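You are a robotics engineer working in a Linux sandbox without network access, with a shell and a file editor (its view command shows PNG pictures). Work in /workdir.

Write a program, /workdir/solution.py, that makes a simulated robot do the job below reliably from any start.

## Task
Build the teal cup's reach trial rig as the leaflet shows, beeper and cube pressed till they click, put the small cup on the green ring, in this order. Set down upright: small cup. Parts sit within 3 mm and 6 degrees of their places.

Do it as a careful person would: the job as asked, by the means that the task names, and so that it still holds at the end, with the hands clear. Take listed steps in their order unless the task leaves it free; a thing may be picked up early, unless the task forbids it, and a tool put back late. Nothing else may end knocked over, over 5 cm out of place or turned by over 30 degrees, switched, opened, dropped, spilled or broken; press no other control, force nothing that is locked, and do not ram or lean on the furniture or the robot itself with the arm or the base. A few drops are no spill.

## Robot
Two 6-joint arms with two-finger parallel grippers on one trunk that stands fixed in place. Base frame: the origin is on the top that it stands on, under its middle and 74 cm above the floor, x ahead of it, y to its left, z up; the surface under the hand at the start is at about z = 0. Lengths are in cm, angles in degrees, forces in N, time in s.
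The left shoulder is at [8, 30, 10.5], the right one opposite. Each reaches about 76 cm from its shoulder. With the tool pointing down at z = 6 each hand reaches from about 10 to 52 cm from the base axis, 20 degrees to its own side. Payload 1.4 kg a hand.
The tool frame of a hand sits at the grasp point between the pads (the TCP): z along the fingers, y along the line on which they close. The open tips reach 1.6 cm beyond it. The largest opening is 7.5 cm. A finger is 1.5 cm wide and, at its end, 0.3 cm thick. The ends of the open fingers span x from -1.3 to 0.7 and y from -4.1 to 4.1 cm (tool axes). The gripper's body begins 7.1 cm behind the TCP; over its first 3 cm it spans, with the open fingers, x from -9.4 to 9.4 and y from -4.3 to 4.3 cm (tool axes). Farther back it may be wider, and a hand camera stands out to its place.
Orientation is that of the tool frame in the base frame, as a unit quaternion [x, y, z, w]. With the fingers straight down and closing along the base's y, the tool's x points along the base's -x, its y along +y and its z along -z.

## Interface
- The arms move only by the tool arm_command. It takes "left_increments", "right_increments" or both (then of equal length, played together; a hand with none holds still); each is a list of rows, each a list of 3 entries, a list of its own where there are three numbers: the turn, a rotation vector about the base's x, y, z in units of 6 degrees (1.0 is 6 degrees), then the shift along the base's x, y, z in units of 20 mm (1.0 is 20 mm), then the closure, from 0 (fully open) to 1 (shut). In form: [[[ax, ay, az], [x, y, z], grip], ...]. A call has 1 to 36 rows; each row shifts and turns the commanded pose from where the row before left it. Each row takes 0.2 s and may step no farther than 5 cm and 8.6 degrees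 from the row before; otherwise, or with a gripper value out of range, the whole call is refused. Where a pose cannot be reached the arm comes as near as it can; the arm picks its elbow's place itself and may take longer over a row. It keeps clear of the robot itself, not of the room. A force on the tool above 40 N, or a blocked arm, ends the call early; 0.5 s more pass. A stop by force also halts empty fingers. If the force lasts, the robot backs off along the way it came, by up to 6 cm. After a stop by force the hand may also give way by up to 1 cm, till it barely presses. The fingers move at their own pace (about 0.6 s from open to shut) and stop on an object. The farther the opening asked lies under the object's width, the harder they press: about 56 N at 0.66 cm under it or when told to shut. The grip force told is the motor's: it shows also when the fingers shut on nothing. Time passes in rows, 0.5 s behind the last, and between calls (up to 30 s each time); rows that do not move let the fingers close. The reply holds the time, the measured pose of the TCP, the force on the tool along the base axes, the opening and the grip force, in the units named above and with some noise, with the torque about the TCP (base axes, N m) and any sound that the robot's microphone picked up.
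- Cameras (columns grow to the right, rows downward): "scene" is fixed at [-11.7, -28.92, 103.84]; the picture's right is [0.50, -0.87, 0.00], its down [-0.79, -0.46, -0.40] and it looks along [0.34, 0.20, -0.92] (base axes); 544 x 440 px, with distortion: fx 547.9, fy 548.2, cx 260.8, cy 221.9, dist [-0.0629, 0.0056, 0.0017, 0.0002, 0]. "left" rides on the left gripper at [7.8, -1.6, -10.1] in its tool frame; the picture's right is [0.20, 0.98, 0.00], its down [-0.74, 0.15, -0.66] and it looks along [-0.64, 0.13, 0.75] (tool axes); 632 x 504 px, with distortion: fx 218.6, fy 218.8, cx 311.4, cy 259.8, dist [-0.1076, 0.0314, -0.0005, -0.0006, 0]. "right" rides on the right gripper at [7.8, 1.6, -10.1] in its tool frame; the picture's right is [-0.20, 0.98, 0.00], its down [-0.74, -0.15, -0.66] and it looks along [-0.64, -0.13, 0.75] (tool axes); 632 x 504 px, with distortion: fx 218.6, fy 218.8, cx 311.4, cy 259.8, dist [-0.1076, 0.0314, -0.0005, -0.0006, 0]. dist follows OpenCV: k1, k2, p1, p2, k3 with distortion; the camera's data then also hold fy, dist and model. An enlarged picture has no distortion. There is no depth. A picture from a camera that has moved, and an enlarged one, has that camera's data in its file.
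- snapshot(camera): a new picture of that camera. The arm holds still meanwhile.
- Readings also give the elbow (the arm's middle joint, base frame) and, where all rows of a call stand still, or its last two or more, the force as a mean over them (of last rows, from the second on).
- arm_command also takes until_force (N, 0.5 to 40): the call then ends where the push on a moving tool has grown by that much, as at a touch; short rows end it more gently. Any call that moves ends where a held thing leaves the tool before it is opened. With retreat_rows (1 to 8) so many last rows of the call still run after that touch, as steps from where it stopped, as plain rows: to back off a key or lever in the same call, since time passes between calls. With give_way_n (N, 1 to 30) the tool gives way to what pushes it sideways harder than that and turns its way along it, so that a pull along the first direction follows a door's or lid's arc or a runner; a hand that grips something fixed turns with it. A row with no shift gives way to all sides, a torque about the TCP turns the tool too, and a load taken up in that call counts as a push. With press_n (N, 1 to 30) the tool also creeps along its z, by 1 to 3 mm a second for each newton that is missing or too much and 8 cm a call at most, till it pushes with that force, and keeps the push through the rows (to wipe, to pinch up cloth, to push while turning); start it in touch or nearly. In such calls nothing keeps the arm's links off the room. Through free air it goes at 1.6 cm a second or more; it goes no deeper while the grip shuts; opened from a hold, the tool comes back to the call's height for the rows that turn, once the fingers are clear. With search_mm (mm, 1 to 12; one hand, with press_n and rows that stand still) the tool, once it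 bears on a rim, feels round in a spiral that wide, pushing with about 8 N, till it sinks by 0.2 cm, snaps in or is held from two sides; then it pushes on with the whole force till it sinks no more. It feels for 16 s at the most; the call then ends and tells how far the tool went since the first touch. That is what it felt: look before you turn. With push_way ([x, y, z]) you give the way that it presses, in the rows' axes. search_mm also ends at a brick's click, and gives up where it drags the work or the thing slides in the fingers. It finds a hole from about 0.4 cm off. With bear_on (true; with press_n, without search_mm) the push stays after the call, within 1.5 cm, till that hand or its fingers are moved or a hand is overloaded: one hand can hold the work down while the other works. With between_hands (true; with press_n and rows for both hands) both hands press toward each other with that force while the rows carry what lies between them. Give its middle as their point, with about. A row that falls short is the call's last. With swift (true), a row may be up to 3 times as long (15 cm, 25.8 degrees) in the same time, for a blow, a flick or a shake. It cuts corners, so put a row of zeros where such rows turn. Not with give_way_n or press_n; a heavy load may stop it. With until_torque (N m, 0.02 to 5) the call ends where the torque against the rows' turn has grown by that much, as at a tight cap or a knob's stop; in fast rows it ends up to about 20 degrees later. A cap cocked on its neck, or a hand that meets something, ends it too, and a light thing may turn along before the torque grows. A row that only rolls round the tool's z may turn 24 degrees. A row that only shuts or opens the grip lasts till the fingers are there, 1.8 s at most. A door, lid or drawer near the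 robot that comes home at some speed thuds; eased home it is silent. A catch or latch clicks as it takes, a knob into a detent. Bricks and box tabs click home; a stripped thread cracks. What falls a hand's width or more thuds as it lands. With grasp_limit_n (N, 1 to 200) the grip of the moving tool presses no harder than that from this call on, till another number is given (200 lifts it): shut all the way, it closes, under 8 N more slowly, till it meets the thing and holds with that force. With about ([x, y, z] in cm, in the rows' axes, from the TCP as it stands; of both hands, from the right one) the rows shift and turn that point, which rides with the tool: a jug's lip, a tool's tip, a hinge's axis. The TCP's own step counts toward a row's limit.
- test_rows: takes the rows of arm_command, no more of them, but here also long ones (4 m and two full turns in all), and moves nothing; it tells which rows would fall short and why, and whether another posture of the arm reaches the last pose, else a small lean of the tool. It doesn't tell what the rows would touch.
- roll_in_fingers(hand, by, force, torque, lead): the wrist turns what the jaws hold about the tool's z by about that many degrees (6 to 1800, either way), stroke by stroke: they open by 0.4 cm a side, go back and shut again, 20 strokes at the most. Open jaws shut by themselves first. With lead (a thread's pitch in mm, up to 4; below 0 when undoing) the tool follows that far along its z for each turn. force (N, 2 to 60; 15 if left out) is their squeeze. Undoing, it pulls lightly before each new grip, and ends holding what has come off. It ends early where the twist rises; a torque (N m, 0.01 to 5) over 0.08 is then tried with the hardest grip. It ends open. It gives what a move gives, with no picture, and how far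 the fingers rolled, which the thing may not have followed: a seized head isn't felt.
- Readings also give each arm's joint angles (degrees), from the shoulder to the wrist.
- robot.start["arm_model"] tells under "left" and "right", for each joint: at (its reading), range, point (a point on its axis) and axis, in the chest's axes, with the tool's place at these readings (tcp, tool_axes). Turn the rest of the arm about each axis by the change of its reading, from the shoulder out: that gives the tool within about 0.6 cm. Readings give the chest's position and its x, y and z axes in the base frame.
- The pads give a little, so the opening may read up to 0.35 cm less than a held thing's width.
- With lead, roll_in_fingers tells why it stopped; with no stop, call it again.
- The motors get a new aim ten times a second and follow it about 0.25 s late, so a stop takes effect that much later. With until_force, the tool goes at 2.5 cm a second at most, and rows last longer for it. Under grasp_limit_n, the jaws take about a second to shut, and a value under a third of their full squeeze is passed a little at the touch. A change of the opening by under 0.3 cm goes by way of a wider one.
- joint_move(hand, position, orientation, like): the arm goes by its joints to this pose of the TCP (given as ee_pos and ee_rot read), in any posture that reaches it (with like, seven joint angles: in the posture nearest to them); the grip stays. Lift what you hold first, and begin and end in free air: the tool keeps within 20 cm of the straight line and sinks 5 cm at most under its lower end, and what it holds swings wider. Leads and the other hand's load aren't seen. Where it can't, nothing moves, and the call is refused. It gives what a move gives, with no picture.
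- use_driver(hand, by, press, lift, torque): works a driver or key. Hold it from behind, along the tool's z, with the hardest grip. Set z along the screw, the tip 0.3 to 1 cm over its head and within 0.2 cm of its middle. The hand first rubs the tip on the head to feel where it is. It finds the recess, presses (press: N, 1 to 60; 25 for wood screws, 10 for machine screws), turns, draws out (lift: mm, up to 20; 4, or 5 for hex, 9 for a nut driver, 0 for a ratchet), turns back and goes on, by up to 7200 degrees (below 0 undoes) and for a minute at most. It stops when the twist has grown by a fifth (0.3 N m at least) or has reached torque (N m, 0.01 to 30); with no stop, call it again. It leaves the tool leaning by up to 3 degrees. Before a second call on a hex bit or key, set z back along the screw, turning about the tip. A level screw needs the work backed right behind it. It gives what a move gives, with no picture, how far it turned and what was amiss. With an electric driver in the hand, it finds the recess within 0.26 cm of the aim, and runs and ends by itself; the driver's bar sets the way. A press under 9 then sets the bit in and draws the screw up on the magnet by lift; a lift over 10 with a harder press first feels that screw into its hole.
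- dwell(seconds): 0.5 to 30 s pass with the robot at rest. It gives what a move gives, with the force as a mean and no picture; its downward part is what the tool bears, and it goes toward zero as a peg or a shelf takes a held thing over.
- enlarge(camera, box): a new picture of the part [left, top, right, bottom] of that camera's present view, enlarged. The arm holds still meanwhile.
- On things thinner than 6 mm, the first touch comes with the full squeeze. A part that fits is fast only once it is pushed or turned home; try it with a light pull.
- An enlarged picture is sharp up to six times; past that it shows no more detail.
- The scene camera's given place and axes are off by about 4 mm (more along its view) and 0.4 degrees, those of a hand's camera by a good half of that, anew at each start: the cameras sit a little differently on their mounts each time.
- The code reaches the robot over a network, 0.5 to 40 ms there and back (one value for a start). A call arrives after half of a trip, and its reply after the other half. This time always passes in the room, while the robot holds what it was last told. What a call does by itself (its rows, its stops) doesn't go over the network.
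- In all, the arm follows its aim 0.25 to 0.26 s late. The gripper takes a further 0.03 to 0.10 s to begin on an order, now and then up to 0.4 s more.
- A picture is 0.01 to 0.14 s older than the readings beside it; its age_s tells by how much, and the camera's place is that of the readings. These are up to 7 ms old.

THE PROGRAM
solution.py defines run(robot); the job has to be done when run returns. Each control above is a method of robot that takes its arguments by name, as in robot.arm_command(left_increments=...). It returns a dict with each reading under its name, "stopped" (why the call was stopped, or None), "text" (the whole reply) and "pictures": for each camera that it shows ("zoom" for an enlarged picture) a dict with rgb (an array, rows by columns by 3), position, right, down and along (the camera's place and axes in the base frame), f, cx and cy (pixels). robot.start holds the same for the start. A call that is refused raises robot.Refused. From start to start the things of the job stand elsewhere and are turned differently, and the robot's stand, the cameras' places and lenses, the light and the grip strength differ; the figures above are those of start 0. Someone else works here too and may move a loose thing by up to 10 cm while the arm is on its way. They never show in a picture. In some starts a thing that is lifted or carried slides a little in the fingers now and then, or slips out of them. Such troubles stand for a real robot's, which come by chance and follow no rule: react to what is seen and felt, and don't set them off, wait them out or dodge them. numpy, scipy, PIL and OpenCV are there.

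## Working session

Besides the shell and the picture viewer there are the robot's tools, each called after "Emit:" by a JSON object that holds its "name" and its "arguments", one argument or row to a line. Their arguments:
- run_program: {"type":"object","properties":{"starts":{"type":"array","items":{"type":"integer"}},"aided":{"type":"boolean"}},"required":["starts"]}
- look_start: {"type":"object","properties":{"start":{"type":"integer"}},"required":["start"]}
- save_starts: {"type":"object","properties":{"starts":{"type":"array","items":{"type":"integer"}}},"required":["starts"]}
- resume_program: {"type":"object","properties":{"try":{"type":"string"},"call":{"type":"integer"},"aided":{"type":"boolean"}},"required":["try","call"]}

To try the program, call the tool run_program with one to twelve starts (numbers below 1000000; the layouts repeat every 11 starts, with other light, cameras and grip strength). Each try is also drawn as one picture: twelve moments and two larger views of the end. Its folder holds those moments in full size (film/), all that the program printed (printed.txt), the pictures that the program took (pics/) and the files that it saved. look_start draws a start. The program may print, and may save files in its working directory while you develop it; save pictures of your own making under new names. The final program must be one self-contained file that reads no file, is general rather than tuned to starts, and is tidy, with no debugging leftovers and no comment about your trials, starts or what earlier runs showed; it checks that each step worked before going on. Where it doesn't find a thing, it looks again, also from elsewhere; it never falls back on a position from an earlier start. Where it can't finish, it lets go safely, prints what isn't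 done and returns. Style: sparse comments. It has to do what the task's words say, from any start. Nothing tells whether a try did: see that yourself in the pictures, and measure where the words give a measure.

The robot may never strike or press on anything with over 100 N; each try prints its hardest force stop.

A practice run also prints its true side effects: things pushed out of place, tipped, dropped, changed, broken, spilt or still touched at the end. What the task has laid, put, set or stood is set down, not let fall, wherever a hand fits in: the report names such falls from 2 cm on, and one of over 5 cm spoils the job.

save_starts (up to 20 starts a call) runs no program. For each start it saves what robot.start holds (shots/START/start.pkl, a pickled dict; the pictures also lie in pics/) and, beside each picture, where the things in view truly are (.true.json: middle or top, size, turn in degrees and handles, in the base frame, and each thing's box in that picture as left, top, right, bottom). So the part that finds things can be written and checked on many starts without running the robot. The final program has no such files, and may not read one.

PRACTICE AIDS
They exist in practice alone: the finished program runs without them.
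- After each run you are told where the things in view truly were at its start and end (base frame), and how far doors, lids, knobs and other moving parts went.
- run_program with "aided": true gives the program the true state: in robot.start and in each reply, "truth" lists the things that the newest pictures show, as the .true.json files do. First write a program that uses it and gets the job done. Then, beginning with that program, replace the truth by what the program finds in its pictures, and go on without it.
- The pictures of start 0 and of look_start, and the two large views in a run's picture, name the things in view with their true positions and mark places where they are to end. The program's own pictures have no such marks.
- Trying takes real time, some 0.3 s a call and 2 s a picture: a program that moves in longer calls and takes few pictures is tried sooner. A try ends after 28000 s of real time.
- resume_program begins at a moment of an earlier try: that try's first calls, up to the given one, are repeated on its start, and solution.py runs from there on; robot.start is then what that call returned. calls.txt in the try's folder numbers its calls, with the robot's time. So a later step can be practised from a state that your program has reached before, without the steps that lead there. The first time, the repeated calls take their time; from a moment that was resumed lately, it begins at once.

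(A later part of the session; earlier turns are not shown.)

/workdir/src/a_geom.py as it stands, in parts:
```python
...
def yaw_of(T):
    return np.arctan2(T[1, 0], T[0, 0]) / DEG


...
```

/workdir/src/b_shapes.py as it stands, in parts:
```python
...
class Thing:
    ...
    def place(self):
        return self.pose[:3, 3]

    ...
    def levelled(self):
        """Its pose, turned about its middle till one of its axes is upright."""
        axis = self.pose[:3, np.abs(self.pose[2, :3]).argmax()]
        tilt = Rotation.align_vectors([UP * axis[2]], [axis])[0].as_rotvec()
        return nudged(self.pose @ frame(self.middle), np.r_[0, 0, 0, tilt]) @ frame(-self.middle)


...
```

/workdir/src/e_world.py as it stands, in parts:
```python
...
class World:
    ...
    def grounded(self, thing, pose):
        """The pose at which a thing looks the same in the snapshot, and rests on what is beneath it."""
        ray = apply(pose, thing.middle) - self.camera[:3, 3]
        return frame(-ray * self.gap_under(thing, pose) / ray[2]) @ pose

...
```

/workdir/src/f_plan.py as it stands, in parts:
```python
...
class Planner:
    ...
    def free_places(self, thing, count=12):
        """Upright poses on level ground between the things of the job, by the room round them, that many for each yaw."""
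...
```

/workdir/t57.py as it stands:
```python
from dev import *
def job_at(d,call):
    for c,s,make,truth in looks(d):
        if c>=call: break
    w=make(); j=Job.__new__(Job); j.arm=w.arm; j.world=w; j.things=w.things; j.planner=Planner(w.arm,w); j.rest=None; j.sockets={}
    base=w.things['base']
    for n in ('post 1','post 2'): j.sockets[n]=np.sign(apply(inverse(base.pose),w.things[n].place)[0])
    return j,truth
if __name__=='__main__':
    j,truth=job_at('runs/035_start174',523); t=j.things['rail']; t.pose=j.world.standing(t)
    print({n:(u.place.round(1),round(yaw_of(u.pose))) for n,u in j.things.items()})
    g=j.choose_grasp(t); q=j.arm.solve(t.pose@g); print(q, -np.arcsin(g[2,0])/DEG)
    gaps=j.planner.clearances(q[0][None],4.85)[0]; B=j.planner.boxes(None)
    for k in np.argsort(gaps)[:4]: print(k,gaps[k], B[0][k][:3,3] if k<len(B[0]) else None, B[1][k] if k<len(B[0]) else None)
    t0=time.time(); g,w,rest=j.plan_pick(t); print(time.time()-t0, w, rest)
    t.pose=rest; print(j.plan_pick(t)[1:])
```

```bash
cd /workdir; f(){ sed 's/ lead \[[^]]*\]//; s/ dcam.*//; s/ [a-z]*\( [12]\)\?:[0-9.]*\/[0-9]\b//g; s/  */ /g' | cut -c1-165; }; echo 189; grep -n -A22 "post 2 did not go" runs/039_start189/debug.txt | f; echo 188; grep -n -A24 "post 1 did not go" runs/039_start188/debug.txt | f; echo 190; grep -B4 -A3 "held up" runs/039_start190/debug.txt | cut -c1-200
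```

```text
189
254:Setback: the post 2 did not go into its place.
255- !! recover 159
256- [160] straight at [ 31.55 -25.89 14.52] F [-0.9 -0.3 -2.1] w 1.91 rel [0.04 0.04 5.59] tilt [-0.32 -0.05] yaw -0.0
257-== pick post 2 call 160 t=275.0 cpu=113
258- [161] travel at [32.06 9.88 12.44] F [-2. -2.3 -1.6] w 1.91 
259- fit75 [162] v1 post 2:0.78/76
260- grip [ 2.84 -0.01 6.9 ] d [-0.01 -0.01 -0.08 0.05 0.16 0. ] 
261- fit76 [162] v1 board:0.59/52 post 1:0.59/30 cube:0.88/99 screen:0.83/53 rail:0.64/46
262- grip [ 2.84 -0.01 6.9 ] d [ 0. 0. -0. -0. 0. 0.] 
263- [163] nudge at [31.85 10. 12.51] F [ 0.5 -2.1 -2. ] w 1.91 
264- [164] straight at [31.64 9.84 9.43] F [ 0.5 -0.6 8.7] w 1.91 
265- [165] jaws at [31.72 9.93 8.56] F [-0.3 0.2 1.2] w 3.43 
266- [166] straight at [31.82 10.09 16.69] F [-0.7 -1.6 -1.4] w 3.43 
267- !! look_at 166
268- [167] travel at [33.39 5.12 20.81] F [1.3 1.2 0.8] w 3.43 
269- fit77 [168] v1 board:0.58/40 post 1:0.38/56 post 2:0.58/73 cube:0.90/106 screen:0.80/34 rail:0.69/35
270- fit78 [169] v2 post 2:0.33/245
271- fit79 [169] v2 post 2:0.21/259
272- fit80 [169] v2 board:0.47/118 post 1:0.34/61 post 2:0.34/246 cube:0.88/137 screen:0.77/118 rail:0.56/128
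273- !! find post 2
274- fit81 [169] v2 board:0.44/116 post 1:0.28/59 cube:0.88/137 screen:0.77/118 rail:0.56/128
275- fit82 [169] v2 post 2:0.73/256
276- !! look_at 169
188
489:Setback: the post 1 did not go into its place.
490- !! recover 306
491- [307] straight at [ 26.27 -12.6 14.03] F [-0.9 -0.4 -1.1] w 1.93 rel [ 0.27 -0.31 5.47] tilt [0.97 0.33] yaw -0.4
492-== pick post 1 call 307 t=520.4 cpu=205
493- [308] travel at [30.54 16.43 12.59] F [-1.2 -1.2 -1.4] w 1.93 
494- !! SCAN 309 post 1 0.3
495- fit135 [309] v1 post 1:0.62/84
496- grip [4.13 0.04 6.12] d [-0.03 -0.02 -0.07 0.02 -0.04 -0.03] 
497- fit136 [309] v1 board:0.57/47 screen:0.80/35 rail:0.62/29
498- grip [4.13 0.04 6.12] d [ 0. 0. -0. -0. 0. 0.] 
499- [310] nudge at [30.54 16.8 12.44] F [-1.2 -1.5 -0.9] w 1.93 
500- [311] nudge at [30.34 16.71 12.86] F [-1.8 -1.9 -1.4] w 1.93 
501- [312] nudge at [30.5 16.96 13.02] F [-0.1 -0.2 0.4] w 1.93 
502- [313] straight at [30.33 16.84 9.4 ] F [1.5 0.4 4.1] w 1.93 
503- [314] jaws at [30.39 16.81 9.43] F [-0.6 0.4 0.4] w 3.44 
504- [315] straight at [30.68 17.19 16.89] F [-2.7 -2.5 -1.8] w 3.44 
505- !! look_at 315
506- [316] travel at [29.72 12.13 21.1 ] F [ 0.8 1.2 -0.2] w 3.44 
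507-Setback: the arm was held up (it fell short).
508- !! recover 316
509- [317] straight at [30. 12.56 22.27] F [-1.2 -1.2 0. ] w 3.44 
510-== pick post 1 call 317 t=540.9 cpu=208
511- !! look_at 317
512- [318] travel at [21.23 9.93 20.12] F [-0.3 1.3 1.2] w 3.44 
513- fit137 [319] v1 board:0.39/62 post 1:0.05/55 cube:0.80/82 screen:0.84/30 rail:0.80/43
190
     grip [2.94 0.01 6.87] d [-0.01  0.01  0.01 -0.01 -0.02  0.  ] rel [-0.03  0.06 -0.1 ] tilt [ 0.08 -0.27] yaw -0.0
   inserted True
    [199] jaws at [ 26.93 -53.35   8.77] lead [-0.19 -0.95  2.27 -1.49  0.61  0.09] F [ 0.2 -0.4  0.7] w 3.42 
    [200] straight at [ 27.04 -53.56  16.02] lead [ 0.06 -0.85  1.97 -1.23  0.45  0.17] F [-0.8  0.8 -1.1] w 3.42 
Setback: the arm was held up (it fell short).
   !! recover 200
    [201] straight at [ 27.22 -53.69  19.69] lead [-0.06 -0.92  2.29 -1.72  0.08 -0.05] F [ 0.3  0.6 -1. ] w 3.42 
  fit97 [202] v1 base:0.93/118 post 2:0.91/86 beeper:0.00/0 dcam [0.03 0.03 0.05] [0.01 0.1  0.  ]
--
    [433] travel at [ 20.78 -14.97   7.98] lead [ 1.18 -0.95  1.93 -2.39 -0.11  0.79] F [0.7 2.3 1.1] w 5.81 
  fit206 [434] v1 board:0.73/69 cube:0.91/100 dcam [-0.03  0.02 -0.01] [-0.08  0.02  0.03]
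  fit207 [435] v2 board:0.61/88 cube:0.81/429 dcam [ 0.    0.07 -0.02] [-0.26 -0.07  0.01]
    [436] straight at [ 20.8  -14.77   6.61] lead [ 1.21 -0.18  2.05 -2.62  0.59  1.05] F [ 0.2 -0.7  0. ] w 5.81 
Setback: the arm was held up (it fell short).
   !! recover 436
    [437] straight at [ 20.85 -15.    10.13] lead [ 0.51 -0.51  0.6  -1.31  0.02  0.26] F [-0.6 -0.2  0.1] w 5.81 
== pick cube call 437 t=795.4 cpu=325
```

```bash
cd /workdir; cat > t63.py <<'E'
from t57 import *
j,truth=job_at('runs/039_start187',425); t=j.things['rail']; j.examine=None
print({n:(u.place.round(1).tolist(),round(yaw_of(u.pose))) for n,u in j.things.items()}); print(t.pose)
t.pose=j.world.grounded(t,t.levelled())
P=j.planner.free_places(t); print(len(P)); print(np.array([[*p[:3,3],yaw_of(p)] for p in P]).round(0).tolist())
E
OMP_NUM_THREADS=1 python3 t63.py; grep "RIGHT\|Setback\|Stopped" runs/039_start187/debug.txt | cut -c1-80 | uniq -c | tail -30
```

```text
{'base': ([25.3, -18.6, 0.0], -91), 'cup': ([28.3, -41.7, 0.0], -140), 'board': ([21.8, 9.9, 0.0], -100), 'post 1': ([31.0, -10.7, 1.4], -92), 'post 2': ([30.7, -26.7, 1.3], -91), 'cube': ([20.7, 6.5, 0.8], -100), 'beeper': ([23.4, -12.6, 1.5], -121), 'screen': ([30.8, -18.8, 3.6], -91), 'rail': ([16.4, 9.1, 2.3], 80)}
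[[ 0.17 -0.   -0.99 16.39]
 [ 0.99  0.    0.17  9.11]
 [ 0.   -1.    0.    2.25]
 [ 0.    0.    0.    1.  ]]
14
[[16.0, -42.0, 0.0, 80.0], [16.0, -42.0, 0.0, -100.0], [15.0, 9.0, 1.0, -100.0], [15.0, 9.0, 1.0, 80.0], [17.0, -42.0, 0.0, 50.0], [17.0, -42.0, 0.0, -130.0], [19.0, -42.0, 0.0, 110.0], [19.0, -42.0, 0.0, -70.0], [21.0, -41.0, 0.0, -100.0], [21.0, -41.0, 0.0, 80.0], [26.0, -34.0, 0.0, 170.0], [26.0, -34.0, 0.0, -10.0], [27.0, -35.0, 0.0, 20.0], [27.0, -35.0, 0.0, -160.0]]
      1 Setback: the beeper did not go into its place.
      1 Setback: the post 2 did not go into its place.
      1 Setback: the arm was held up (it fell short).
      1 Setback: the post 1 did not go into its place.
      1 Setback: the arm was held up (stopped in row 8 (right hand): the held thing left
      1    !! RIGHT 15 > 14 at [16.  9.  2.] tilt 90
      7    !! RIGHT 7 > 6 at [16.  9.  2.] tilt 90
      1 Setback: the rail could not be picked up.
      1    !! RIGHT 7 > 6 at [16.  9.  2.] tilt 90
      1    !! RIGHT 3 > 2 at [16.  9.  2.] tilt 90
      3    !! RIGHT 7 > 6 at [16.  9.  2.] tilt 90
      1    !! RIGHT 3 > 2 at [16.  9.  2.] tilt 90
      2    !! RIGHT 7 > 6 at [16.  9.  2.] tilt 90
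      1 Setback: the rail could not be picked up.
      7    !! RIGHT 7 > 6 at [16.  9.  2.] tilt 90
      1    !! RIGHT 3 > 2 at [16.  9.  2.] tilt 90
      1 Setback: the rail could not be picked up.
      1 Setback: the arm was held up (it fell short).
      8    !! RIGHT 15 > 14 at [16.  9.  2.] tilt 90
      1 Setback: the rail could not be picked up.
      5    !! RIGHT 15 > 14 at [16.  9.  2.] tilt 90
      1 Setback: the arm was held up (it fell short).
      1    !! RIGHT 15 > 14 at [14. 10.  2.] tilt 90
      1 Setback: the arm was held up (it fell short).
      1 Stopped: too many setbacks.
```

```bash
cd /workdir && wc -l src/*.py && cat build.sh && cat src/f_plan.py
```

```text
   96 src/a_geom.py
  247 src/b_shapes.py
  359 src/c_vision.py
  202 src/d_arm.py
  267 src/e_world.py
  156 src/f_plan.py
  569 src/g_job.py
 1896 total
#!/bin/bash
# ./build.sh [debug [STOP_AFTER [DROPS-dict [TILTS-dict]]]]
cd /workdir; cat src/[a-z]_*.py > solution.py
if [ "$1" = debug ]; then printf '\nVERBOSE = True\nSTOP_AFTER = "%s"\n' "$2" >> solution.py; cat debug.py >> solution.py; fi
if [ -n "$3" ]; then printf '\nDROPS = dict(%s)\nTILTS = dict(%s)\n' "$3" "$4" >> solution.py; cat inject.py >> solution.py; fi
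python3 -m py_compile solution.py && wc -l solution.py


# ---------------------------------------------------------------- keeping clear

ROUND = ("beeper", "cup")
# Middle and half sizes of what is not surveyed: the table, its far side, and the robot's own mast and feet.
FIXTURES = [((0, 0, -5), (200, 200, 5)),
            ((61, 0, 0), (20, 200, 8)), ((65, 0, 0), (20, 200, 18)), ((67.5, 0, 0), (20, 200, 27)),
            ((0, 0, 0), (2, 2, 90)), ((0, 0, 0), (5.5, 5.5, 3)),
            ((6, -30, 0), (4.5, 4.5, 12)), ((6, -30, 0), (5.5, 12, 4)), ((6, 30, 0), (6, 6, 40))]
UPPER_ARM_RADIUS, LINK_RADIUS = 3.6, 3.8
WRIST_MOTOR = 3.0       # how far it stands out along the fifth joint's axis


def hand_balls(opening):
    """The gripper and its camera as balls in the tool frame: x, y, z, radius."""
    balls = [(x, y, -7.7, 1.6) for x in (-8.5, -5.9, -3.1, -0.5) for y in (-3, 0, 3)]
    balls += [(-8, 0, -10, 2.2), (-4.4, 0, -11, 3.4), (-4.4, 0, -14, 3.6), (-4.4, 0, -17.5, 4.0)]
    balls += [(8.4, 1.7, -10.8, 2.6), (4.5, 1.2, -11.2, 1.2), (2.3, 0.8, -11.4, 1.2), (0, 0.5, -11.7, 1.2)]
    for z in (1.35, 0.4, -0.8, -2.0, -3.2, -4.4, -5.8):
        front, inner, outer = (np.interp(-z, -FINGER[:, 0], FINGER[:, k]) for k in (1, 3, 4))
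        radius = max(0.25, (outer - inner) / 2)
        heel = np.interp(z, (-4.8, 1.56), (-9.9, -0.5))
        balls += [(x, side * (opening / 2 + inner + radius), z, radius) for side in (-1, 1)
                  for x in np.linspace(front - radius, heel + radius, int((front - heel) / 1.6) + 2)]
    return np.array(balls)


def hull_points(thing):
    counts = np.ceil((thing.high - thing.low) / 1.8).astype(int) + 1
    points = np.stack(np.meshgrid(*map(np.linspace, thing.low, thing.high, counts)), -1).reshape(-1, 3)
    points = points[((points == thing.low) | (points == thing.high)).any(1)]
    if thing.kind in ROUND:
        points[:, :2] /= np.maximum(1, norm(points[:, :2]) / thing.high[0])[:, None]
    return points


class Planner:
    def __init__(self, arm, world):
        self.arm, self.world = arm, world

    def boxes(self, without):
        """Obstacles as boxes: frames, half sizes and the rounding of their upright edges."""
        boxes = [(frame(middle), half, 0) for middle, half in FIXTURES]
        for thing in self.world.things.values():
            if thing is not self.world.held and thing is not without:
                for part in thing.solids if thing.kind in (*ANCHORS, "rail") else [thing]:
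                    low, high = (thing.low, thing.high) if part is thing else (part.corners.min(0), part.corners.max(0))
                    rounded = thing.kind in ROUND or isinstance(part, Tube)
                    boxes.append((thing.pose @ frame((low + high) / 2), (high - low) / 2, rounded * (high - low)[0] / 2))
        return [np.array(column, np.float32) for column in zip(*boxes)]

    def clearances(self, q, opening, without=None):
        """For a stack of postures, how far the arm and what it holds stay from each obstacle."""
        balls = hand_balls(opening)
        if self.world.held:
            load = apply(self.world.grip, hull_points(self.world.held))
            balls = np.vstack([balls, np.c_[load, np.zeros(len(load))]])
        points, axes, T = self.arm.true_chain(q)
        wrist = points[:, 4:5] - [[0], [WRIST_MOTOR]] * axes[:, 4:5]
        links = np.concatenate([np.linspace(points[:, 2], points[:, 3], 6, axis=1), wrist], 1)
        centres = np.concatenate([apply(T[:, None], balls[:, :3]), links], 1).astype(np.float32)
        radii = np.r_[balls[:, 3], np.full(links.shape[1], LINK_RADIUS)]
        gaps = []
        for pose, half, rounding in zip(*self.boxes(without)):
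            out = np.abs((centres - pose[:3, 3]) @ pose[:3, :3]) - half
            side = np.hypot(*np.maximum(out[..., :2] + rounding, 0).T).T - rounding + np.minimum(out[..., :2].max(-1) + rounding, 0)
            gap = np.hypot(np.maximum(side, 0), np.maximum(out[..., 2], 0)) + np.minimum(np.maximum(side, out[..., 2]), 0)
            gaps.append((gap - radii).min(1))
        upper_arm, out = points[:, 2:3] - points[:, 1:2], centres[:, :len(balls)] - points[:, 1:2]
        along = np.clip((out * upper_arm).sum(-1) / norm(upper_arm) ** 2, 0, 1)
        gaps.append((norm(out - along[..., None] * upper_arm) - UPPER_ARM_RADIUS - balls[:, 3]).min(1))
        return np.transpose(gaps)

    def rate(self, poses, opening, tip=(0, 0, 0), without=None, wary=False):
        """Postures for tool poses, and a cost for falling short, nearing a joint's limit or crowding something.

        If wary, it also wants a way out upward, an elbow that is not tightly folded, and more room from the fixtures.
        """
        q, miss = self.arm.solve(poses, tip)
        margin = np.minimum(q - self.arm.low, self.arm.high - q)
        gaps = self.clearances(q.reshape(-1, 6), opening, without).reshape(miss.shape + (-1,))
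        cost = 3 * miss + (np.maximum(1 - margin / 8, 0) ** 2).sum(-1)
        cost += (np.maximum(1.3 - gaps, 0) ** 2).sum(-1) + 20 * np.maximum(0.15 - gaps, 0).max(-1)
        cost += sum(2 * np.exp(-(norm(q - snag) / 20) ** 2) for snag in self.arm.snags)
        if wary:
            cost += self.arm.solve(raised(poses, 5), start=q)[1] + np.maximum(q[..., 2] - 130, 0) / 3
            cost += np.maximum(3.5 - gaps[..., 1:len(FIXTURES)], 0).max(-1)
        return q, cost

    def route(self, goal, opening):
        """Joint angles that lead to goal clear of everything: straight there if possible, else by one or two detours."""
        start = self.arm.q
        gaps = self.clearances(np.array([start, goal]), opening)
        if gaps[1].min() < -0.5:
            raise Trouble("there is no room for the hand")
        needed = np.minimum(gaps.min(0), 1.8) - 0.2

        def shortfall(path):
            ends = np.vstack([start, path])
            samples = np.vstack([np.linspace(a, b, int(np.abs(b - a).max() / 2) + 3) for a, b in zip(ends, ends[1:])])
            return (needed - self.clearances(samples, opening)).max()

        best = shortfall([goal]), [goal]
        if best[0] <= 0:
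            return best[1]
        random = np.random.default_rng(4)
        shares = np.sort(random.choice([0, 0, 0.25, 0.5, 0.75, 1, 1], (400, 2)), axis=1)
        poses = self.arm.pose(start + shares[..., None] * (goal - start))
        scale = random.uniform(0.1, 1, (400, 1, 1))
        shifts = (random.normal(size=(400, 1, 6)) + 0.4 * random.normal(size=(400, 2, 6))) * scale * spread([7, 7, 0], [0, 0, 15])
        shifts[..., 2] = np.maximum(random.uniform(8, 27, (400, 1)) - poses[..., 2, 3], 0)
        vias, _ = self.arm.solve(nudged(poses, shifts), start=start + shares[..., None] * (goal - start))
        paths = np.concatenate([vias, np.tile(goal, (400, 1, 1))], 1)
        free = (self.clearances(vias.reshape(-1, 6), opening) >= needed).all(1).reshape(-1, 2).all(1)
        length = norm(np.diff(paths, axis=1, prepend=np.tile(start, (400, 1, 1)))).sum(1)
        for path in paths[free][np.argsort(length[free])]:
            best = min(best, (shortfall(path), path), key=lambda pair: pair[0])
            if best[0] <= 0:
                break
        if best[0] > 0.7:
            raise Trouble("no clear way was found for the arm")
        return best[1]

    def viewpoints(self, spot):
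        """Postures from which the hand camera looks down on a spot, best first and each from another side."""
        poses = np.array([tool_frame((0, 0, height + spot[2] / 2), yaw, lean)
                          for yaw in range(-90, 121, 30) for lean in (-10, 0, 15, 30, 45) for height in (17.5, 21)])
        eyes, rays = apply(poses, self.world.eye[:3, 3]) - spot[2] * UP, poses[:, :3, :3] @ np.array([-0.2, 0, 1])
        poses[:, :2, 3] = spot[:2] - (eyes - rays * eyes[:, 2:] / rays[:, 2:])[:, :2]
        q, cost = self.rate(poses, self.arm.opening)
        cost = (cost + norm(q - self.arm.q) / 150 + norm(rays[:, :2]) + 0.5 * np.abs(poses[:, 0, 1])).reshape(8, -1)
        q = q.reshape(8, -1, 6)[np.arange(8), cost.argmin(1)]
        return q[np.argsort(cost.min(1))]

    def free_places(self, thing, count=12):
        """Upright poses on level ground between the things of the job, by the room round them, that many for each yaw."""
        things = self.world.things
        ys = [t.place[1] for t in things.values() if t is not thing]
        poses = np.array([[frame((x, y, 0), yaw_of(things["board"].pose) + yaw) for yaw in range(0, 360, 30)]
                          for x in range(14, 31) for y in np.arange(min(ys), max(ys) + 1)])
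        outline = hull_points(thing)
        outline = outline[outline[:, 2] == thing.low[2]] * (1 + 0.8 / thing.high) * [1, 1, 0]
        points = apply(poses[:, :, None], outline)
        heights = self.world.ground(points)
        poses[..., 2, 3] = heights[..., 0]
        room = np.where(np.ptp(heights, axis=-1) == 0, np.inf, 0)
        for pose, half, _ in zip(*self.boxes(thing)):
            gap = norm(np.maximum(np.abs(apply(inverse(pose), points)) - half, 0)[..., :2]).min(-1)
            room = np.minimum(room, np.where(pose[2, 3] + half[2] > heights[..., 0] + 0.1, gap, np.inf))
        chosen = []
        for spot, yaw in zip(*np.unravel_index(np.argsort(-room, None)[:(room > 0.3).sum()], room.shape)):
            others = [poses[k, j, :2, 3] for k, j in chosen if j == yaw]
            if len(others) < count and all(norm(poses[spot, yaw, :2, 3] - other) > 5 for other in others):
                chosen.append((spot, yaw))
        return np.array([poses[index] for index in chosen]).reshape(-1, 4, 4)
```

```bash
cd /workdir && cat src/g_job.py
```

```text
# ---------------------------------------------------------------- the job

@dataclass
class Part:
    grip_height: float      # of the pads above the underside
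    width: float            # between the pads
    leans: tuple            # of the hand, the best liked first
    period: int             # the turn after which the part looks the same
    lift: float             # that frees it from where it stands
    slide: float            # between the pads that calls for a new grip; none for parts that would topple outside a holder
    entry: float            # the height over its place at which it meets its seat
    force: float            # that brings it home; none if it is just set down
    clicks: bool = False
    squeeze: float = 200
    spare: float = 16       # the tilt from which it rights itself gently when let go

    def grasps(self, step=0):
        """The tool's poses on the upright part, by lean and yaw."""
        return np.array([[tool_frame((0, 0, self.grip_height), yaw, lean) @ frame((0.2, 0, 0))
                          for yaw in range(0, 360, max(step, self.period))] for lean in self.leans])


PARTS = dict(
    beeper=Part(2.55, 3.92, (0, 10, -10), 15, 2.5, 0.7, 0.6, 10, clicks=True),
    post=Part(7.6, 2.0, (25, 15, 35, 5, -5), 90, 4.2, np.inf, 2.2, 10, spare=0),
    screen=Part(5.0, 0.45, (15, 25, 5, -5, 35), 180, 3.2, np.inf, 8.8, 5),
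    rail=Part(2.05, 2.85, (10, 0, 20, -10, 30), 180, 3.0, 0.7, 1.03, 12, spare=28),
    cube=Part(2.3, 3.6, (15, 25, 5, 35, -5), 90, 3.0, 1.2, 1.2, 10, clicks=True),
    cup=Part(5.6, 6.6, (20, 30, 10, 0, 40, -10), 15, 3.5, 1.2, 0.55, 0, squeeze=18))
SURVEY = np.array([[22, y, 0] for y in (-30, -2, -52, 14)], float)
CLEAR = 3.5                 # the height of the grasp point over a part at which the fingertips are well clear of it
TURNING = 0.55              # the cost of mounting a part turned against the way it lies in the kit


class Job:
    def __init__(self, robot):
        self.robot, self.arm = robot, Arm(robot)
        self.world = World(robot, self.arm)
        self.planner, self.things = Planner(self.arm, self.world), self.world.things
        self.sockets, self.done, self.troubled = {}, [], False
        self.origin = None              # where the held part was picked up, in the board's frame
        self.width = None               # of the held part between the pads
        self.rest = None                # where it is to be set down, if it is being righted or needs a new grip
        self.turn = None                # how it is to be turned on its seat
        self.doubted = np.zeros(3)      # where a part was last unclear from close up, and was looked at again

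    # ---- moving and looking

    def park_left_arm(self):
        start = reading_pose(self.robot.start, "left")
        shoulder = frame((6, 30, 0))
        poses = [raised(start, 3 * k) for k in range(2)]
        poses += [shoulder @ frame(yaw=5 * k) @ inverse(shoulder) @ poses[-1] for k in range(1, 8)]
        self.robot.arm_command(left_increments=increments(np.array(poses), 0))

    def travel(self, q, opening=None):
        if opening is not None:
            self.arm.closure = 1 - opening / 7.5
        self.arm.follow(self.planner.route(q, max(self.arm.opening, opening or 0)))

    def look_at(self, spot, rank):
        q = self.planner.viewpoints(spot)[rank]
        if norm(q - self.arm.q) > 4:
            self.travel(q)
        self.world.snapshot()

    def survey(self):
        """Finds the base, the board with the parts on it, and the cup."""
        world = self.world
        first = world.views[0]
        for rank in range(3):
            for spot in SURVEY:
                self.look_at(spot, rank)
                if first:
                    world.calibrate([first, world.views[0]])
                    first = None
                self.recognise()
                if all(name in self.things for name in ("base", "board", "cup")):
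                    return
        raise Lost("not found: " + ", ".join(name for name in ("base", "board", "cup") if name not in self.things))

    def recognise(self):
        if "base" in self.things:
            self.world.confirm([self.things["base"]], {})
        for name in ("base", "board", "cup"):
            if name not in self.things:
                thing = Thing(name, frame((0, 0, 0)))
                parts = [Thing(n, frame((*at, BOARD_TOP)), carrier=thing) for n, at in KIT.items()] if name == "board" else []
                self.things.update({t.name: t for t in [thing] + parts})
                if not self.world.seek(thing, [part for part in parts if part.kind != "post"]):
                    for t in [thing] + parts:
                        del self.things[t.name]

    def find(self, thing):
        """Looks for a thing that isn't where it was: in the latest picture first, then from other places."""
        thing.carrier, thing.strayed, thing.sureness = None, thing.kind not in ANCHORS, 0.0
        looks = [(thing.centre, rank) for rank in range(3)] + [(spot, 0) for spot in SURVEY]
        while True:
            self.world.take_bearings(thing)
            if self.world.seek(thing, reach=13) or self.world.seek(thing):
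                return
            if not looks:
                raise Lost(f"the {thing.name} was not found")
            self.look_at(*looks.pop(0))

    def see_loose(self, thing):
        """Measures a part in the latest snapshot. False if it turned out to be elsewhere, or another way up."""
        world = self.world
        helpers = [t for t in self.things.values() if t is not thing and norm(t.place - thing.place) < 22 and t.kind != "cup"]
        own = {t: planar(0.05, 0.3) for t in helpers if t.kind not in ANCHORS}
        height, tilt = (0.2, 2.0) if thing.strayed else (0.03, 1.0 if thing.kind in ("post", "screen") else 0.3)
        pivot = thing.centre if thing.strayed else thing.place
        own[thing] = about(thing, pivot) * spread([0.3, 0.3, height], [tilt, tilt, 2.0])
        if world.confirm([thing], own, helpers, {thing: own[thing] * [3.5, 3.5, 2.5, 2.5, 2.5, 2.5]}):
            world.find_ends(thing, 10)
            world.enlarge(apply(thing.pose, hull_points(thing)))
            if thing.strayed and world.tell_faces(thing):
                return False
            if world.confirm([thing], {**own, thing: own[thing] * 0.4}, helpers, search=False) or not thing.strayed:
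                if thing.strayed and world.gap_under(thing, thing.pose) < 0.2:
                    thing.pose = world.grounded(thing, thing.pose)
                return True
        self.find(thing)
        return False

    def examine(self, thing):
        """Finds out from above how a part lies that has fallen or been moved."""
        for rank in (0, 0, 1, 2, 3):
            self.look_at(thing.centre, rank)
            if self.see_loose(thing):
                break
        else:
            raise Trouble(f"the {thing.name} was not seen clearly")
        standing = self.world.standing(thing)
        if tilt_of(thing.pose) < 3 and norm(standing[:3, 3] - thing.place) < 0.35:
            thing.pose, thing.strayed = standing, False

    def see_held(self):
        """Measures the part in the hand, which may have slid."""
        world, held = self.world, self.world.held
        self.keep_hold()
        world.snapshot()
        world.follow_slide()
        if not self.is_near(held):
            world.find_ends(held, 3)
        return world.confirm([held], {held: world.in_hand()}, wider={held: world.in_hand(4)})

    def see_seat(self):
        """Measures the held part against the rig. False if the base had to be looked for elsewhere."""
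        world, base, held = self.world, self.things["base"], self.world.held
        if not self.see_held():
            raise Trouble(f"the {held.name} is not seen in the hand")
        own = {t: self.play(t) for t in self.mounted}
        if not world.confirm([base], {**own, held: world.in_hand(0.5)}, [held, *self.mounted]):
            self.find(base)
            return False
        foot = hull_points(held)
        foot = foot[foot[:, 2] < 2.5]
        world.enlarge(np.vstack([apply(held.pose, foot), apply(raised(held.pose, -2), foot)]))
        world.confirm([base, held], {**own, held: world.in_hand(0.6)}, self.mounted, search=False)
        return True

    @property
    def mounted(self):
        return [thing for thing in self.things.values() if thing.carrier is self.things["base"]]

    @staticmethod
    def play(thing):
        """How a mounted part may sit."""
        if thing.kind == "cup":
            return spread([0.15, 0.15, 0.01], 0.1)
        return spread(0.03, [0.6, 0.6, 1.0]) if thing.kind == "post" else spread([0.1, 0.1, 0.05], 0.5)

    # ---- where the parts belong

    def seat(self, thing):
        base = self.things["base"].pose
        if thing.kind in ("beeper", "cup"):
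            return base @ frame((*(BEEPER_SEAT if thing.kind == "beeper" else CUP_SEAT), PLATE_TOP))
        if thing.kind == "post":
            return base @ frame((self.sockets[thing.name] * POST_X, POST_Y, PLATE_TOP))
        if thing.kind == "cube":
            return self.things["rail"].pose @ frame((0, 0, 1.8))
        left, right = (apply(self.things[name].pose, POST_LENGTH * UP) for name in sorted(self.sockets, key=self.sockets.get))
        return frame((left + right) / 2 - PARTS[thing.kind].entry * UP, np.arctan2(*(right - left)[1::-1]) / DEG)

    # ---- picking up

    def choose_grasp(self, thing):
        """The tool's pose in the part's frame that suits both where it stands and where it goes."""
        part, seat = PARTS[thing.kind], self.seat(thing)
        grasps, opening, top = part.grasps(), min(7.5, part.width + 2), thing.high[2] - part.grip_height + CLEAR
        q, there = self.planner.rate(thing.pose @ grasps, opening)
        there += 0.3 * self.planner.rate(raised(thing.pose, max(top, part.lift)) @ grasps, opening)[1]
        seated, here = self.planner.rate(seat @ grasps, opening - 0.6, without=thing)
        here += self.planner.rate(raised(seat, part.entry + 0.3) @ grasps, part.width, without=thing)[1]
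        cost = there[:, :, None] + here[:, None, :] + np.abs(q[:, :, None, 5] - seated[:, None, :, 5]) / 300
        cost += (np.abs(q[..., 5]) / 300 + 0.15 * np.arange(len(part.leans))[:, None])[..., None]
        cost += TURNING * (thing.kind not in ROUND) * (1 - np.eye(grasps.shape[1]))
        lean, yaw, _ = np.unravel_index(cost.argmin(), cost.shape)
        return grasps[lean, yaw]

    def choose_righting(self, thing):
        """A grasp on a fallen part, and a pose on a free spot that is a quarter turn nearer to upright.

        Where there is no room to lean the hand, the part is first moved into the open as it lies.
        The rail is taken by its peg.
        """
        part, rate, is_post = PARTS[thing.kind], partial(self.planner.rate, wary=True), thing.kind == "post"
        aim, short, width = thing.middle, min(0, thing.middle[2] - 2, thing.high[0] - 2), part.width
        if thing.kind == "rail":
            aim, short, width = (0, 0, 2.7), -1.15, PEG_WIDTH
        opening = min(7.5, width + 2)
        likes = np.array([thing.pose @ thing.tipped(end) @ frame(yaw=yaw)
                          for end in ((0, 180) if is_post else (0,)) for yaw in range(0, 360, part.period)])
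        across, hinge = (likes @ frame(yaw=thing.hinge))[:, 2, :2].T
        likes = likes[(np.abs(hinge) < np.abs(hinge).min() + 0.15) & (across < 0.15)]
        grasps = np.array([tool_frame(aim, thing.hinge + yaw, lean) @ frame(short * UP)
                           for yaw in (0, 180) for lean in range(-180, 180, 4)])
        picks = likes[:, None] @ grasps
        there = np.full(picks.shape[:2], np.inf)
        there[picks[..., 2, 2] < -0.6] = rate(picks[picks[..., 2, 2] < -0.6], opening)[1]
        places, spares = self.planner.free_places(thing), np.unique(np.linspace(0, part.spare, 3))
        if not len(places):
            raise Lost(f"there is no room to set the {thing.name} upright")

        def downward(tilt, limit=0.4):
            return (thing.at_rest(tilt) @ grasps)[:, 2, 2] < -limit

        lying, best = min(90 * round(tilt_of(thing.pose) / 90), 90 if is_post else 180), (25.0, None, None, None)
        in_the_open = self.rest is not None and norm(apply(self.rest, thing.middle) - thing.centre) < 1.5
        far = norm(places[:, :3, 3] - thing.centre)[:, None] / 30
        for tilt, penalty in ((max(lying - 90, 0), far), (lying, far + (12 if in_the_open else 5))):
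            if penalty.min() > best[0]:
                break
            later, span = part.grasps(60)[:3].reshape(-1, 4, 4), min(7.5, part.width + 2)
            if tilt:
                later, span = grasps[downward(tilt, 0.6) & downward(tilt - 90 + spares[-1])][::2], opening
            penalty = penalty + rate((places @ thing.at_rest(tilt))[:, None] @ later, span, without=thing)[1].min(1)[:, None]
            rests = places[:, None] @ np.array([thing.at_rest(tilt + spare) for spare in spares])
            pick_cost = np.where(downward(tilt + spares[-1]), there.min(0), np.inf)
            for k in np.argsort(pick_cost)[:20]:
                if pick_cost[k] + penalty.min() + 1 < best[0]:
                    cost = pick_cost[k] + rate(rests @ grasps[k], opening, without=thing)[1] + spares / 10 + penalty
                    if cost.min() < best[0]:
                        best = cost.min(), likes[there[:, k].argmin()], grasps[k], rests.reshape(-1, 4, 4)[cost.argmin()]
        _, like, grasp, rest = best
        if like is None:
            raise Lost(f"the {thing.name} lies where the hand cannot get at it")
        thing.pose = like
        return grasp, width, rest

    def plan_pick(self, thing):
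        """The grasp, the width between the pads, and where the part is to be set down if it can't be mounted from there."""
        if tilt_of(thing.pose) < 25:
            grasp, width = self.choose_grasp(thing), PARTS[thing.kind].width
            posture = self.arm.solve(thing.pose @ grasp)[0]
            if thing.kind != "rail" or self.planner.clearances(posture[None], width + 2).min() > 0:
                return grasp, width, None
        return self.choose_righting(thing)

    def scout(self, thing):
        """Looks at a part from high over its grasp, to learn the arm's errors there before the fingers come near."""
        self.travel(self.arm.solve(raised(thing.pose @ self.choose_grasp(thing), 11))[0])
        self.world.snapshot()
        self.world.take_bearings()

    def close_in(self, thing, grasp):
        """Brings the open fingers round a part. False if it wasn't where it had been seen."""
        arm, world = self.arm, self.world
        tolerance = spread([0.1, 0.1, 0.12], [0.8, 0.8, 1.0])

        def target(height=0.0):
            return raised(thing.pose if tilt_of(thing.pose) > 7 else frame(thing.place, yaw_of(thing.pose)), height) @ grasp

        above, expected = thing.top + CLEAR - target()[2, 3], thing.centre
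        self.travel(arm.solve(target(above))[0], min(7.5, self.width + 2.2))
        world.snapshot()
        if not self.see_loose(thing) or norm(thing.centre - expected) > 1.0:
            return False
        arm.straight(target(above - 1.4))
        arm.settle(target(above - 1.4), (0, 0, 0), 2 * tolerance, 3)
        arm.straight(target())
        world.snapshot()
        doubt = about(thing, thing.centre) * spread(0.2, 1.5) if thing.strayed else planar(0.15, 1.0)
        clear = world.confirm([thing], {thing: doubt}, [self.things["board"]]) and world.find_ends(thing, 0)
        if not clear and norm(thing.centre - self.doubted) > 0.5:
            self.doubted, thing.strayed = thing.centre, True
            arm.straight(raised(arm.now, above))
            return False
        arm.settle(target(), (0, 0, 0), tolerance, 4)
        return True

    def pick(self, thing):
        """Takes a part into the hand, having first set it upright if it has fallen over."""
        arm, world, part = self.arm, self.world, PARTS[thing.kind]
        for _ in range(8):
            arm.clicked, self.turn = False, None
            if world.held:
                self.put_down(self.rest)
                thing.pose, thing.strayed = raised(thing.pose, -world.gap_under(thing, thing.pose)), True
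            if thing.strayed:
                self.examine(thing)
            grasp, self.width, self.rest = self.plan_pick(thing)
            if not self.close_in(thing, grasp):
                continue
            self.origin, carrier = inverse(self.things["board"].pose) @ thing.pose, thing.carrier
            height = max(part.lift, part.entry + 1.5) if norm(self.offset(thing)[:2]) < 1.2 else part.lift
            world.take(thing, grasp)
            arm.jaws(0, grasp_limit_n=part.squeeze)
            if not (self.is_held() and self.lift(thing, height)):
                self.release(carrier)
            elif self.rest is None:
                return
        raise Trouble(f"the {thing.name} could not be picked up")

    def lift(self, thing, height):
        """Lifts a gripped part clear. False if it slid too far for a safe hold and was set down again."""
        arm, floor, first, rise = self.arm, self.origin[2, 3], self.tip, 0.0
        for _ in range(3):
            arm.straight(raised(arm.now, height - rise), stride=1.0)
            self.see_held()
            rise = thing.place[2] - floor
            if norm(self.tip - first) > PARTS[thing.kind].slide:
                arm.straight(raised(arm.now, -rise), stride=1.0, free=False)
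                self.world.carry()
                rise = thing.place[2] - floor
                if rise < 0.3:
                    return False
            elif rise > height - 0.6:
                break
        return True

    def is_held(self):
        return abs(self.arm.opening - self.width) < min(0.45, self.width / 2)

    def keep_hold(self):
        if not self.is_held():
            raise Trouble(f"the {self.world.held.name} has left the fingers")

    def put_down(self, pose):
        """Sets the held part down at a pose that is not on the rig."""
        arm, world, thing = self.arm, self.world, self.world.held
        above = raised(pose, PARTS[thing.kind].lift)
        self.travel(arm.solve(above @ inverse(world.grip), self.tip)[0])
        self.see_held()
        world.take_bearings()
        arm.settle(above @ inverse(world.grip), self.tip, 2 * self.tolerance(thing), 3)
        arm.straight(raised(pose, -0.25) @ inverse(world.grip), self.tip, stride=0.8, free=False)
        self.release(None)

    def release(self, carrier):
        arm, thing = self.arm, self.world.held
        self.world.leave(carrier)
        arm.jaws(min(7.5, max(arm.opening, self.width) + 1.4))
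        arm.straight(raised(arm.now, thing.top + CLEAR - arm.now[2, 3]), stride=1.0)

    # ---- putting in place

    def choose_turn(self, thing):
        """Which of the part's like turns on its seat suits the arm best."""
        part, tip = PARTS[thing.kind], self.world.grip[:3, 3]
        turns = np.array([frame(yaw=yaw) for yaw in range(0, 360, part.period)])
        poses = self.seat(thing) @ turns @ inverse(self.world.grip)
        held, self.world.held = self.world.held, None
        q, cost = self.planner.rate(poses, min(7.5, part.width + 1.4), tip, without=thing)
        cost += self.planner.rate(raised(poses, part.entry + 0.3), part.width, tip, without=thing)[1]
        self.world.held = held
        cost[1:] += TURNING * (thing.kind not in ROUND)
        return turns[(cost + np.abs(q[:, 5] - self.arm.q[5]) / 300).argmin()]

    def offset(self, thing):
        """How far a part is from its place, in the axes of that place."""
        self.world.carry()
        return apply(inverse(self.seat(thing)), thing.place)

    def over_seat(self, height, shift=(0, 0)):
        """The tool's pose that puts the held part so high over its place."""
        return self.seat(self.world.held) @ frame((*shift, height)) @ self.turn @ inverse(self.world.grip)

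    @property
    def tip(self):
        return self.world.grip[:3, 3]

    @staticmethod
    def tolerance(thing):
        if thing.kind in ROUND:
            return spread([0.045, 0.045, 0.12] if thing.kind == "beeper" else [0.07, 0.07, 0.15], [1.2, 1.2, 12])
        return spread([0.045, 0.045, 0.12], [0.7, 0.7, 0.35 if thing.kind in ("screen", "rail") else 1.0])

    def line_up(self, thing, shift):
        """Brings the held part just over its seat and measures it there."""
        arm, entry, tolerance = self.arm, PARTS[thing.kind].entry, self.tolerance(thing)
        for _ in range(8):
            if self.has_clicked(thing):
                return
            if norm(self.offset(thing)[:2]) > 1.5 or self.turn is None:
                self.turn = self.choose_turn(thing)
                self.travel(arm.solve(self.over_seat(entry + 2.4), self.tip)[0])
                self.see_seat()
                continue
            arm.straight(self.over_seat(entry + 0.35), self.tip, stride=1.0)
            arm.settle(self.over_seat(entry + 0.3), self.tip, 2 * tolerance, 3)
            if self.see_seat() and norm(self.offset(thing)[:2]) < 0.5 and self.offset(thing)[2] > entry - 0.1:
                arm.settle(self.over_seat(entry + 0.25, shift), self.tip, tolerance)
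                return
        raise Trouble(f"the {thing.name} could not be lined up")

    def insert(self, thing, shift):
        """Lowers the held part in stages and presses it home, unless it catches on something."""
        arm, part = self.arm, PARTS[thing.kind]
        first = max(part.entry - 0.7, 0)
        for height in np.linspace(first, 0, int(np.ceil(first / 2.8)) + 1):
            if self.has_clicked(thing):
                break
            if height == first:
                arm.nudge(self.over_seat(height, shift), self.tip, self.tolerance(thing) * [1, 1, 1, 2, 2, 1], free=False)
            else:
                arm.straight(self.over_seat(height), self.tip, stride=0.8, free=False)
            for force in (4, 8):
                if self.offset(thing)[2] > height + 0.25:
                    arm.push(-force * UP, self.tip)
            if self.offset(thing)[2] > height + 0.3 and not arm.clicked:
                break
        if arm.clicked or self.offset(thing)[2] < 0.3:
            self.press(part)
        else:
            arm.push(-1 * UP, self.tip)
        return self.has_clicked(thing) if part.clicks else self.see_seat() and self.is_home(thing)

    def press(self, part):
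        """Presses a part home and eases off. One that clicks is pressed harder and harder until it stays latched."""
        for force in (part.force, 18, 26, 34):
            for push in (force / 2, force, 1):
                self.arm.push(-push * UP, self.tip)
            if self.arm.clicked or not part.clicks:
                return

    def set_down(self, thing):
        """Lowers a part that has no seat to guide it until it just touches, and centres it there."""
        arm = self.arm
        arm.straight(self.over_seat(0.2), self.tip, stride=0.8)
        for attempt in range(5):
            arm.settle(self.over_seat(0.15), self.tip, self.tolerance(thing))
            if not self.see_seat():
                return False
            if self.is_home(thing, 0.11 + 0.02 * attempt):
                return True
        return False

    def place(self, thing):
        arm, part = self.arm, PARTS[thing.kind]
        self.turn = None
        for attempt in range(6):
            shift = 0.08 * (attempt > 1) * np.array([np.cos(2.4 * attempt), np.sin(2.4 * attempt)])
            self.line_up(thing, shift)
            if self.insert(thing, shift) if part.force else self.set_down(thing):
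                return self.release(self.things["base"])
            self.keep_hold()
            arm.straight(raised(arm.now, max(0, part.entry + 0.5 - self.offset(thing)[2])), stride=1.0, free=False)
        if thing.kind != "screen":
            self.rest = self.things["board"].pose @ self.origin
        raise Trouble(f"the {thing.name} did not go into its place")

    def is_home(self, thing, slack=0.3):
        if norm(self.offset(thing)[:2]) > slack or tilt_of(thing.pose) > 5:
            return False
        foot = hull_points(thing)
        return apply(inverse(self.seat(thing)) @ thing.pose, foot[foot[:, 2] == thing.low[2]])[:, 2].max() < 0.4

    def is_near(self, thing):
        offset = self.offset(thing)
        return self.turn is not None and norm(offset[:2]) < 1.2 and offset[2] < PARTS[thing.kind].entry + 3.5

    def has_clicked(self, thing):
        self.arm.clicked &= PARTS[thing.kind].clicks and self.is_near(thing)
        return self.arm.clicked

    def see_mounted(self, thing):
        """Measures a part that has been let go of in its place, from other sides too if need be."""
        world, base = self.world, self.things["base"]
        offset = self.offset(thing)
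        thing.pose = self.seat(thing) @ frame((*offset[:2] * (thing.kind == "cup"), 0)) @ self.turn
        own = {t: self.play(t) for t in self.mounted}
        world.unsettle("base", 0.1, 0.5)
        world.snapshot()
        for rank in range(3):
            if world.confirm([base, thing], own, self.mounted, {thing: 4 * own[thing]}):
                return self.is_home(thing, 0.25)
            self.look_at(thing.place, rank)
            if not world.confirm([base], {}):
                world.seek(base)
        return False

    def recover(self):
        """Gets the hand into free air. A part that has left it is taken to be right below, until it is seen."""
        thing = self.world.held
        if thing and (self.has_clicked(thing) or not self.is_held()):
            near = self.is_near(thing)
            self.release(self.things["base"] if near else None)
            if not near:
                thing.pose, thing.strayed = self.world.standing(thing), True
        else:
            self.arm.back_off(3)

    def mount(self, thing):
        if thing not in self.mounted:
            if not self.world.held or self.rest is not None:
                self.pick(thing)
            self.place(thing)
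        clicked, seen = self.has_clicked(thing), self.see_mounted(thing)
        if not (clicked if PARTS[thing.kind].clicks else seen):
            thing.carrier, thing.strayed = None, thing.strayed or not seen
            raise Trouble(f"the {thing.name} is not home")

    # ---- the whole job

    def persist(self, step, *args, tries=8):
        for _ in range(tries):
            try:
                if self.troubled:
                    self.recover()
                self.troubled = False
                return step(*args)
            except (Trouble, self.robot.Refused) as trouble:
                print(f"Setback: {trouble}.")
                self.troubled = True
        raise Lost("too many setbacks")

    def assign_sockets(self):
        """The post nearer to the base goes first, into the socket that lies farther from the board."""
        base, board = self.things["base"], self.things["board"]
        posts = sorted(("post 1", "post 2"), key=lambda name: norm(self.things[name].place - base.place))
        far = -np.sign(apply(inverse(base.pose), board.place)[0])
        self.sockets = {posts[0]: far, posts[1]: -far}

    def build(self):
        self.park_left_arm()
        self.persist(self.survey)
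        self.assign_sockets()
        self.persist(self.scout, self.things["beeper"])
        for name in ("beeper", *self.sockets, "screen", "rail", "cube", "cup"):
            self.persist(self.mount, self.things[name])
            self.done.append(name)

    def withdraw(self):
        """Sets down whatever is still held, back where it came from if possible, and takes the hand away from the rig."""
        thing = self.world.held
        if thing:
            board, others = self.things["board"].pose, self.planner.free_places(thing)
            place = board @ self.origin
            if len(others):
                self.origin = inverse(board) @ max(others, key=lambda pose: pose[:3, 0] @ thing.pose[:3, 0])
            self.put_down(place)
        if "base" in self.things:
            self.travel(self.planner.viewpoints(self.things["base"].place + 8 * UP)[0])


def run(robot):
    job = Job(robot)
    for stage in (job.build, partial(job.persist, job.withdraw, tries=3)):
        try:
            stage()
        except (Lost, robot.Refused) as reason:
            print(f"Stopped: {reason}.")
    left = [name for name in (*KIT, "cup") if name not in job.done]
    print("Not in place: " + ", ".join(left) if left else "The rig is built and the cup is on its ring.")
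```

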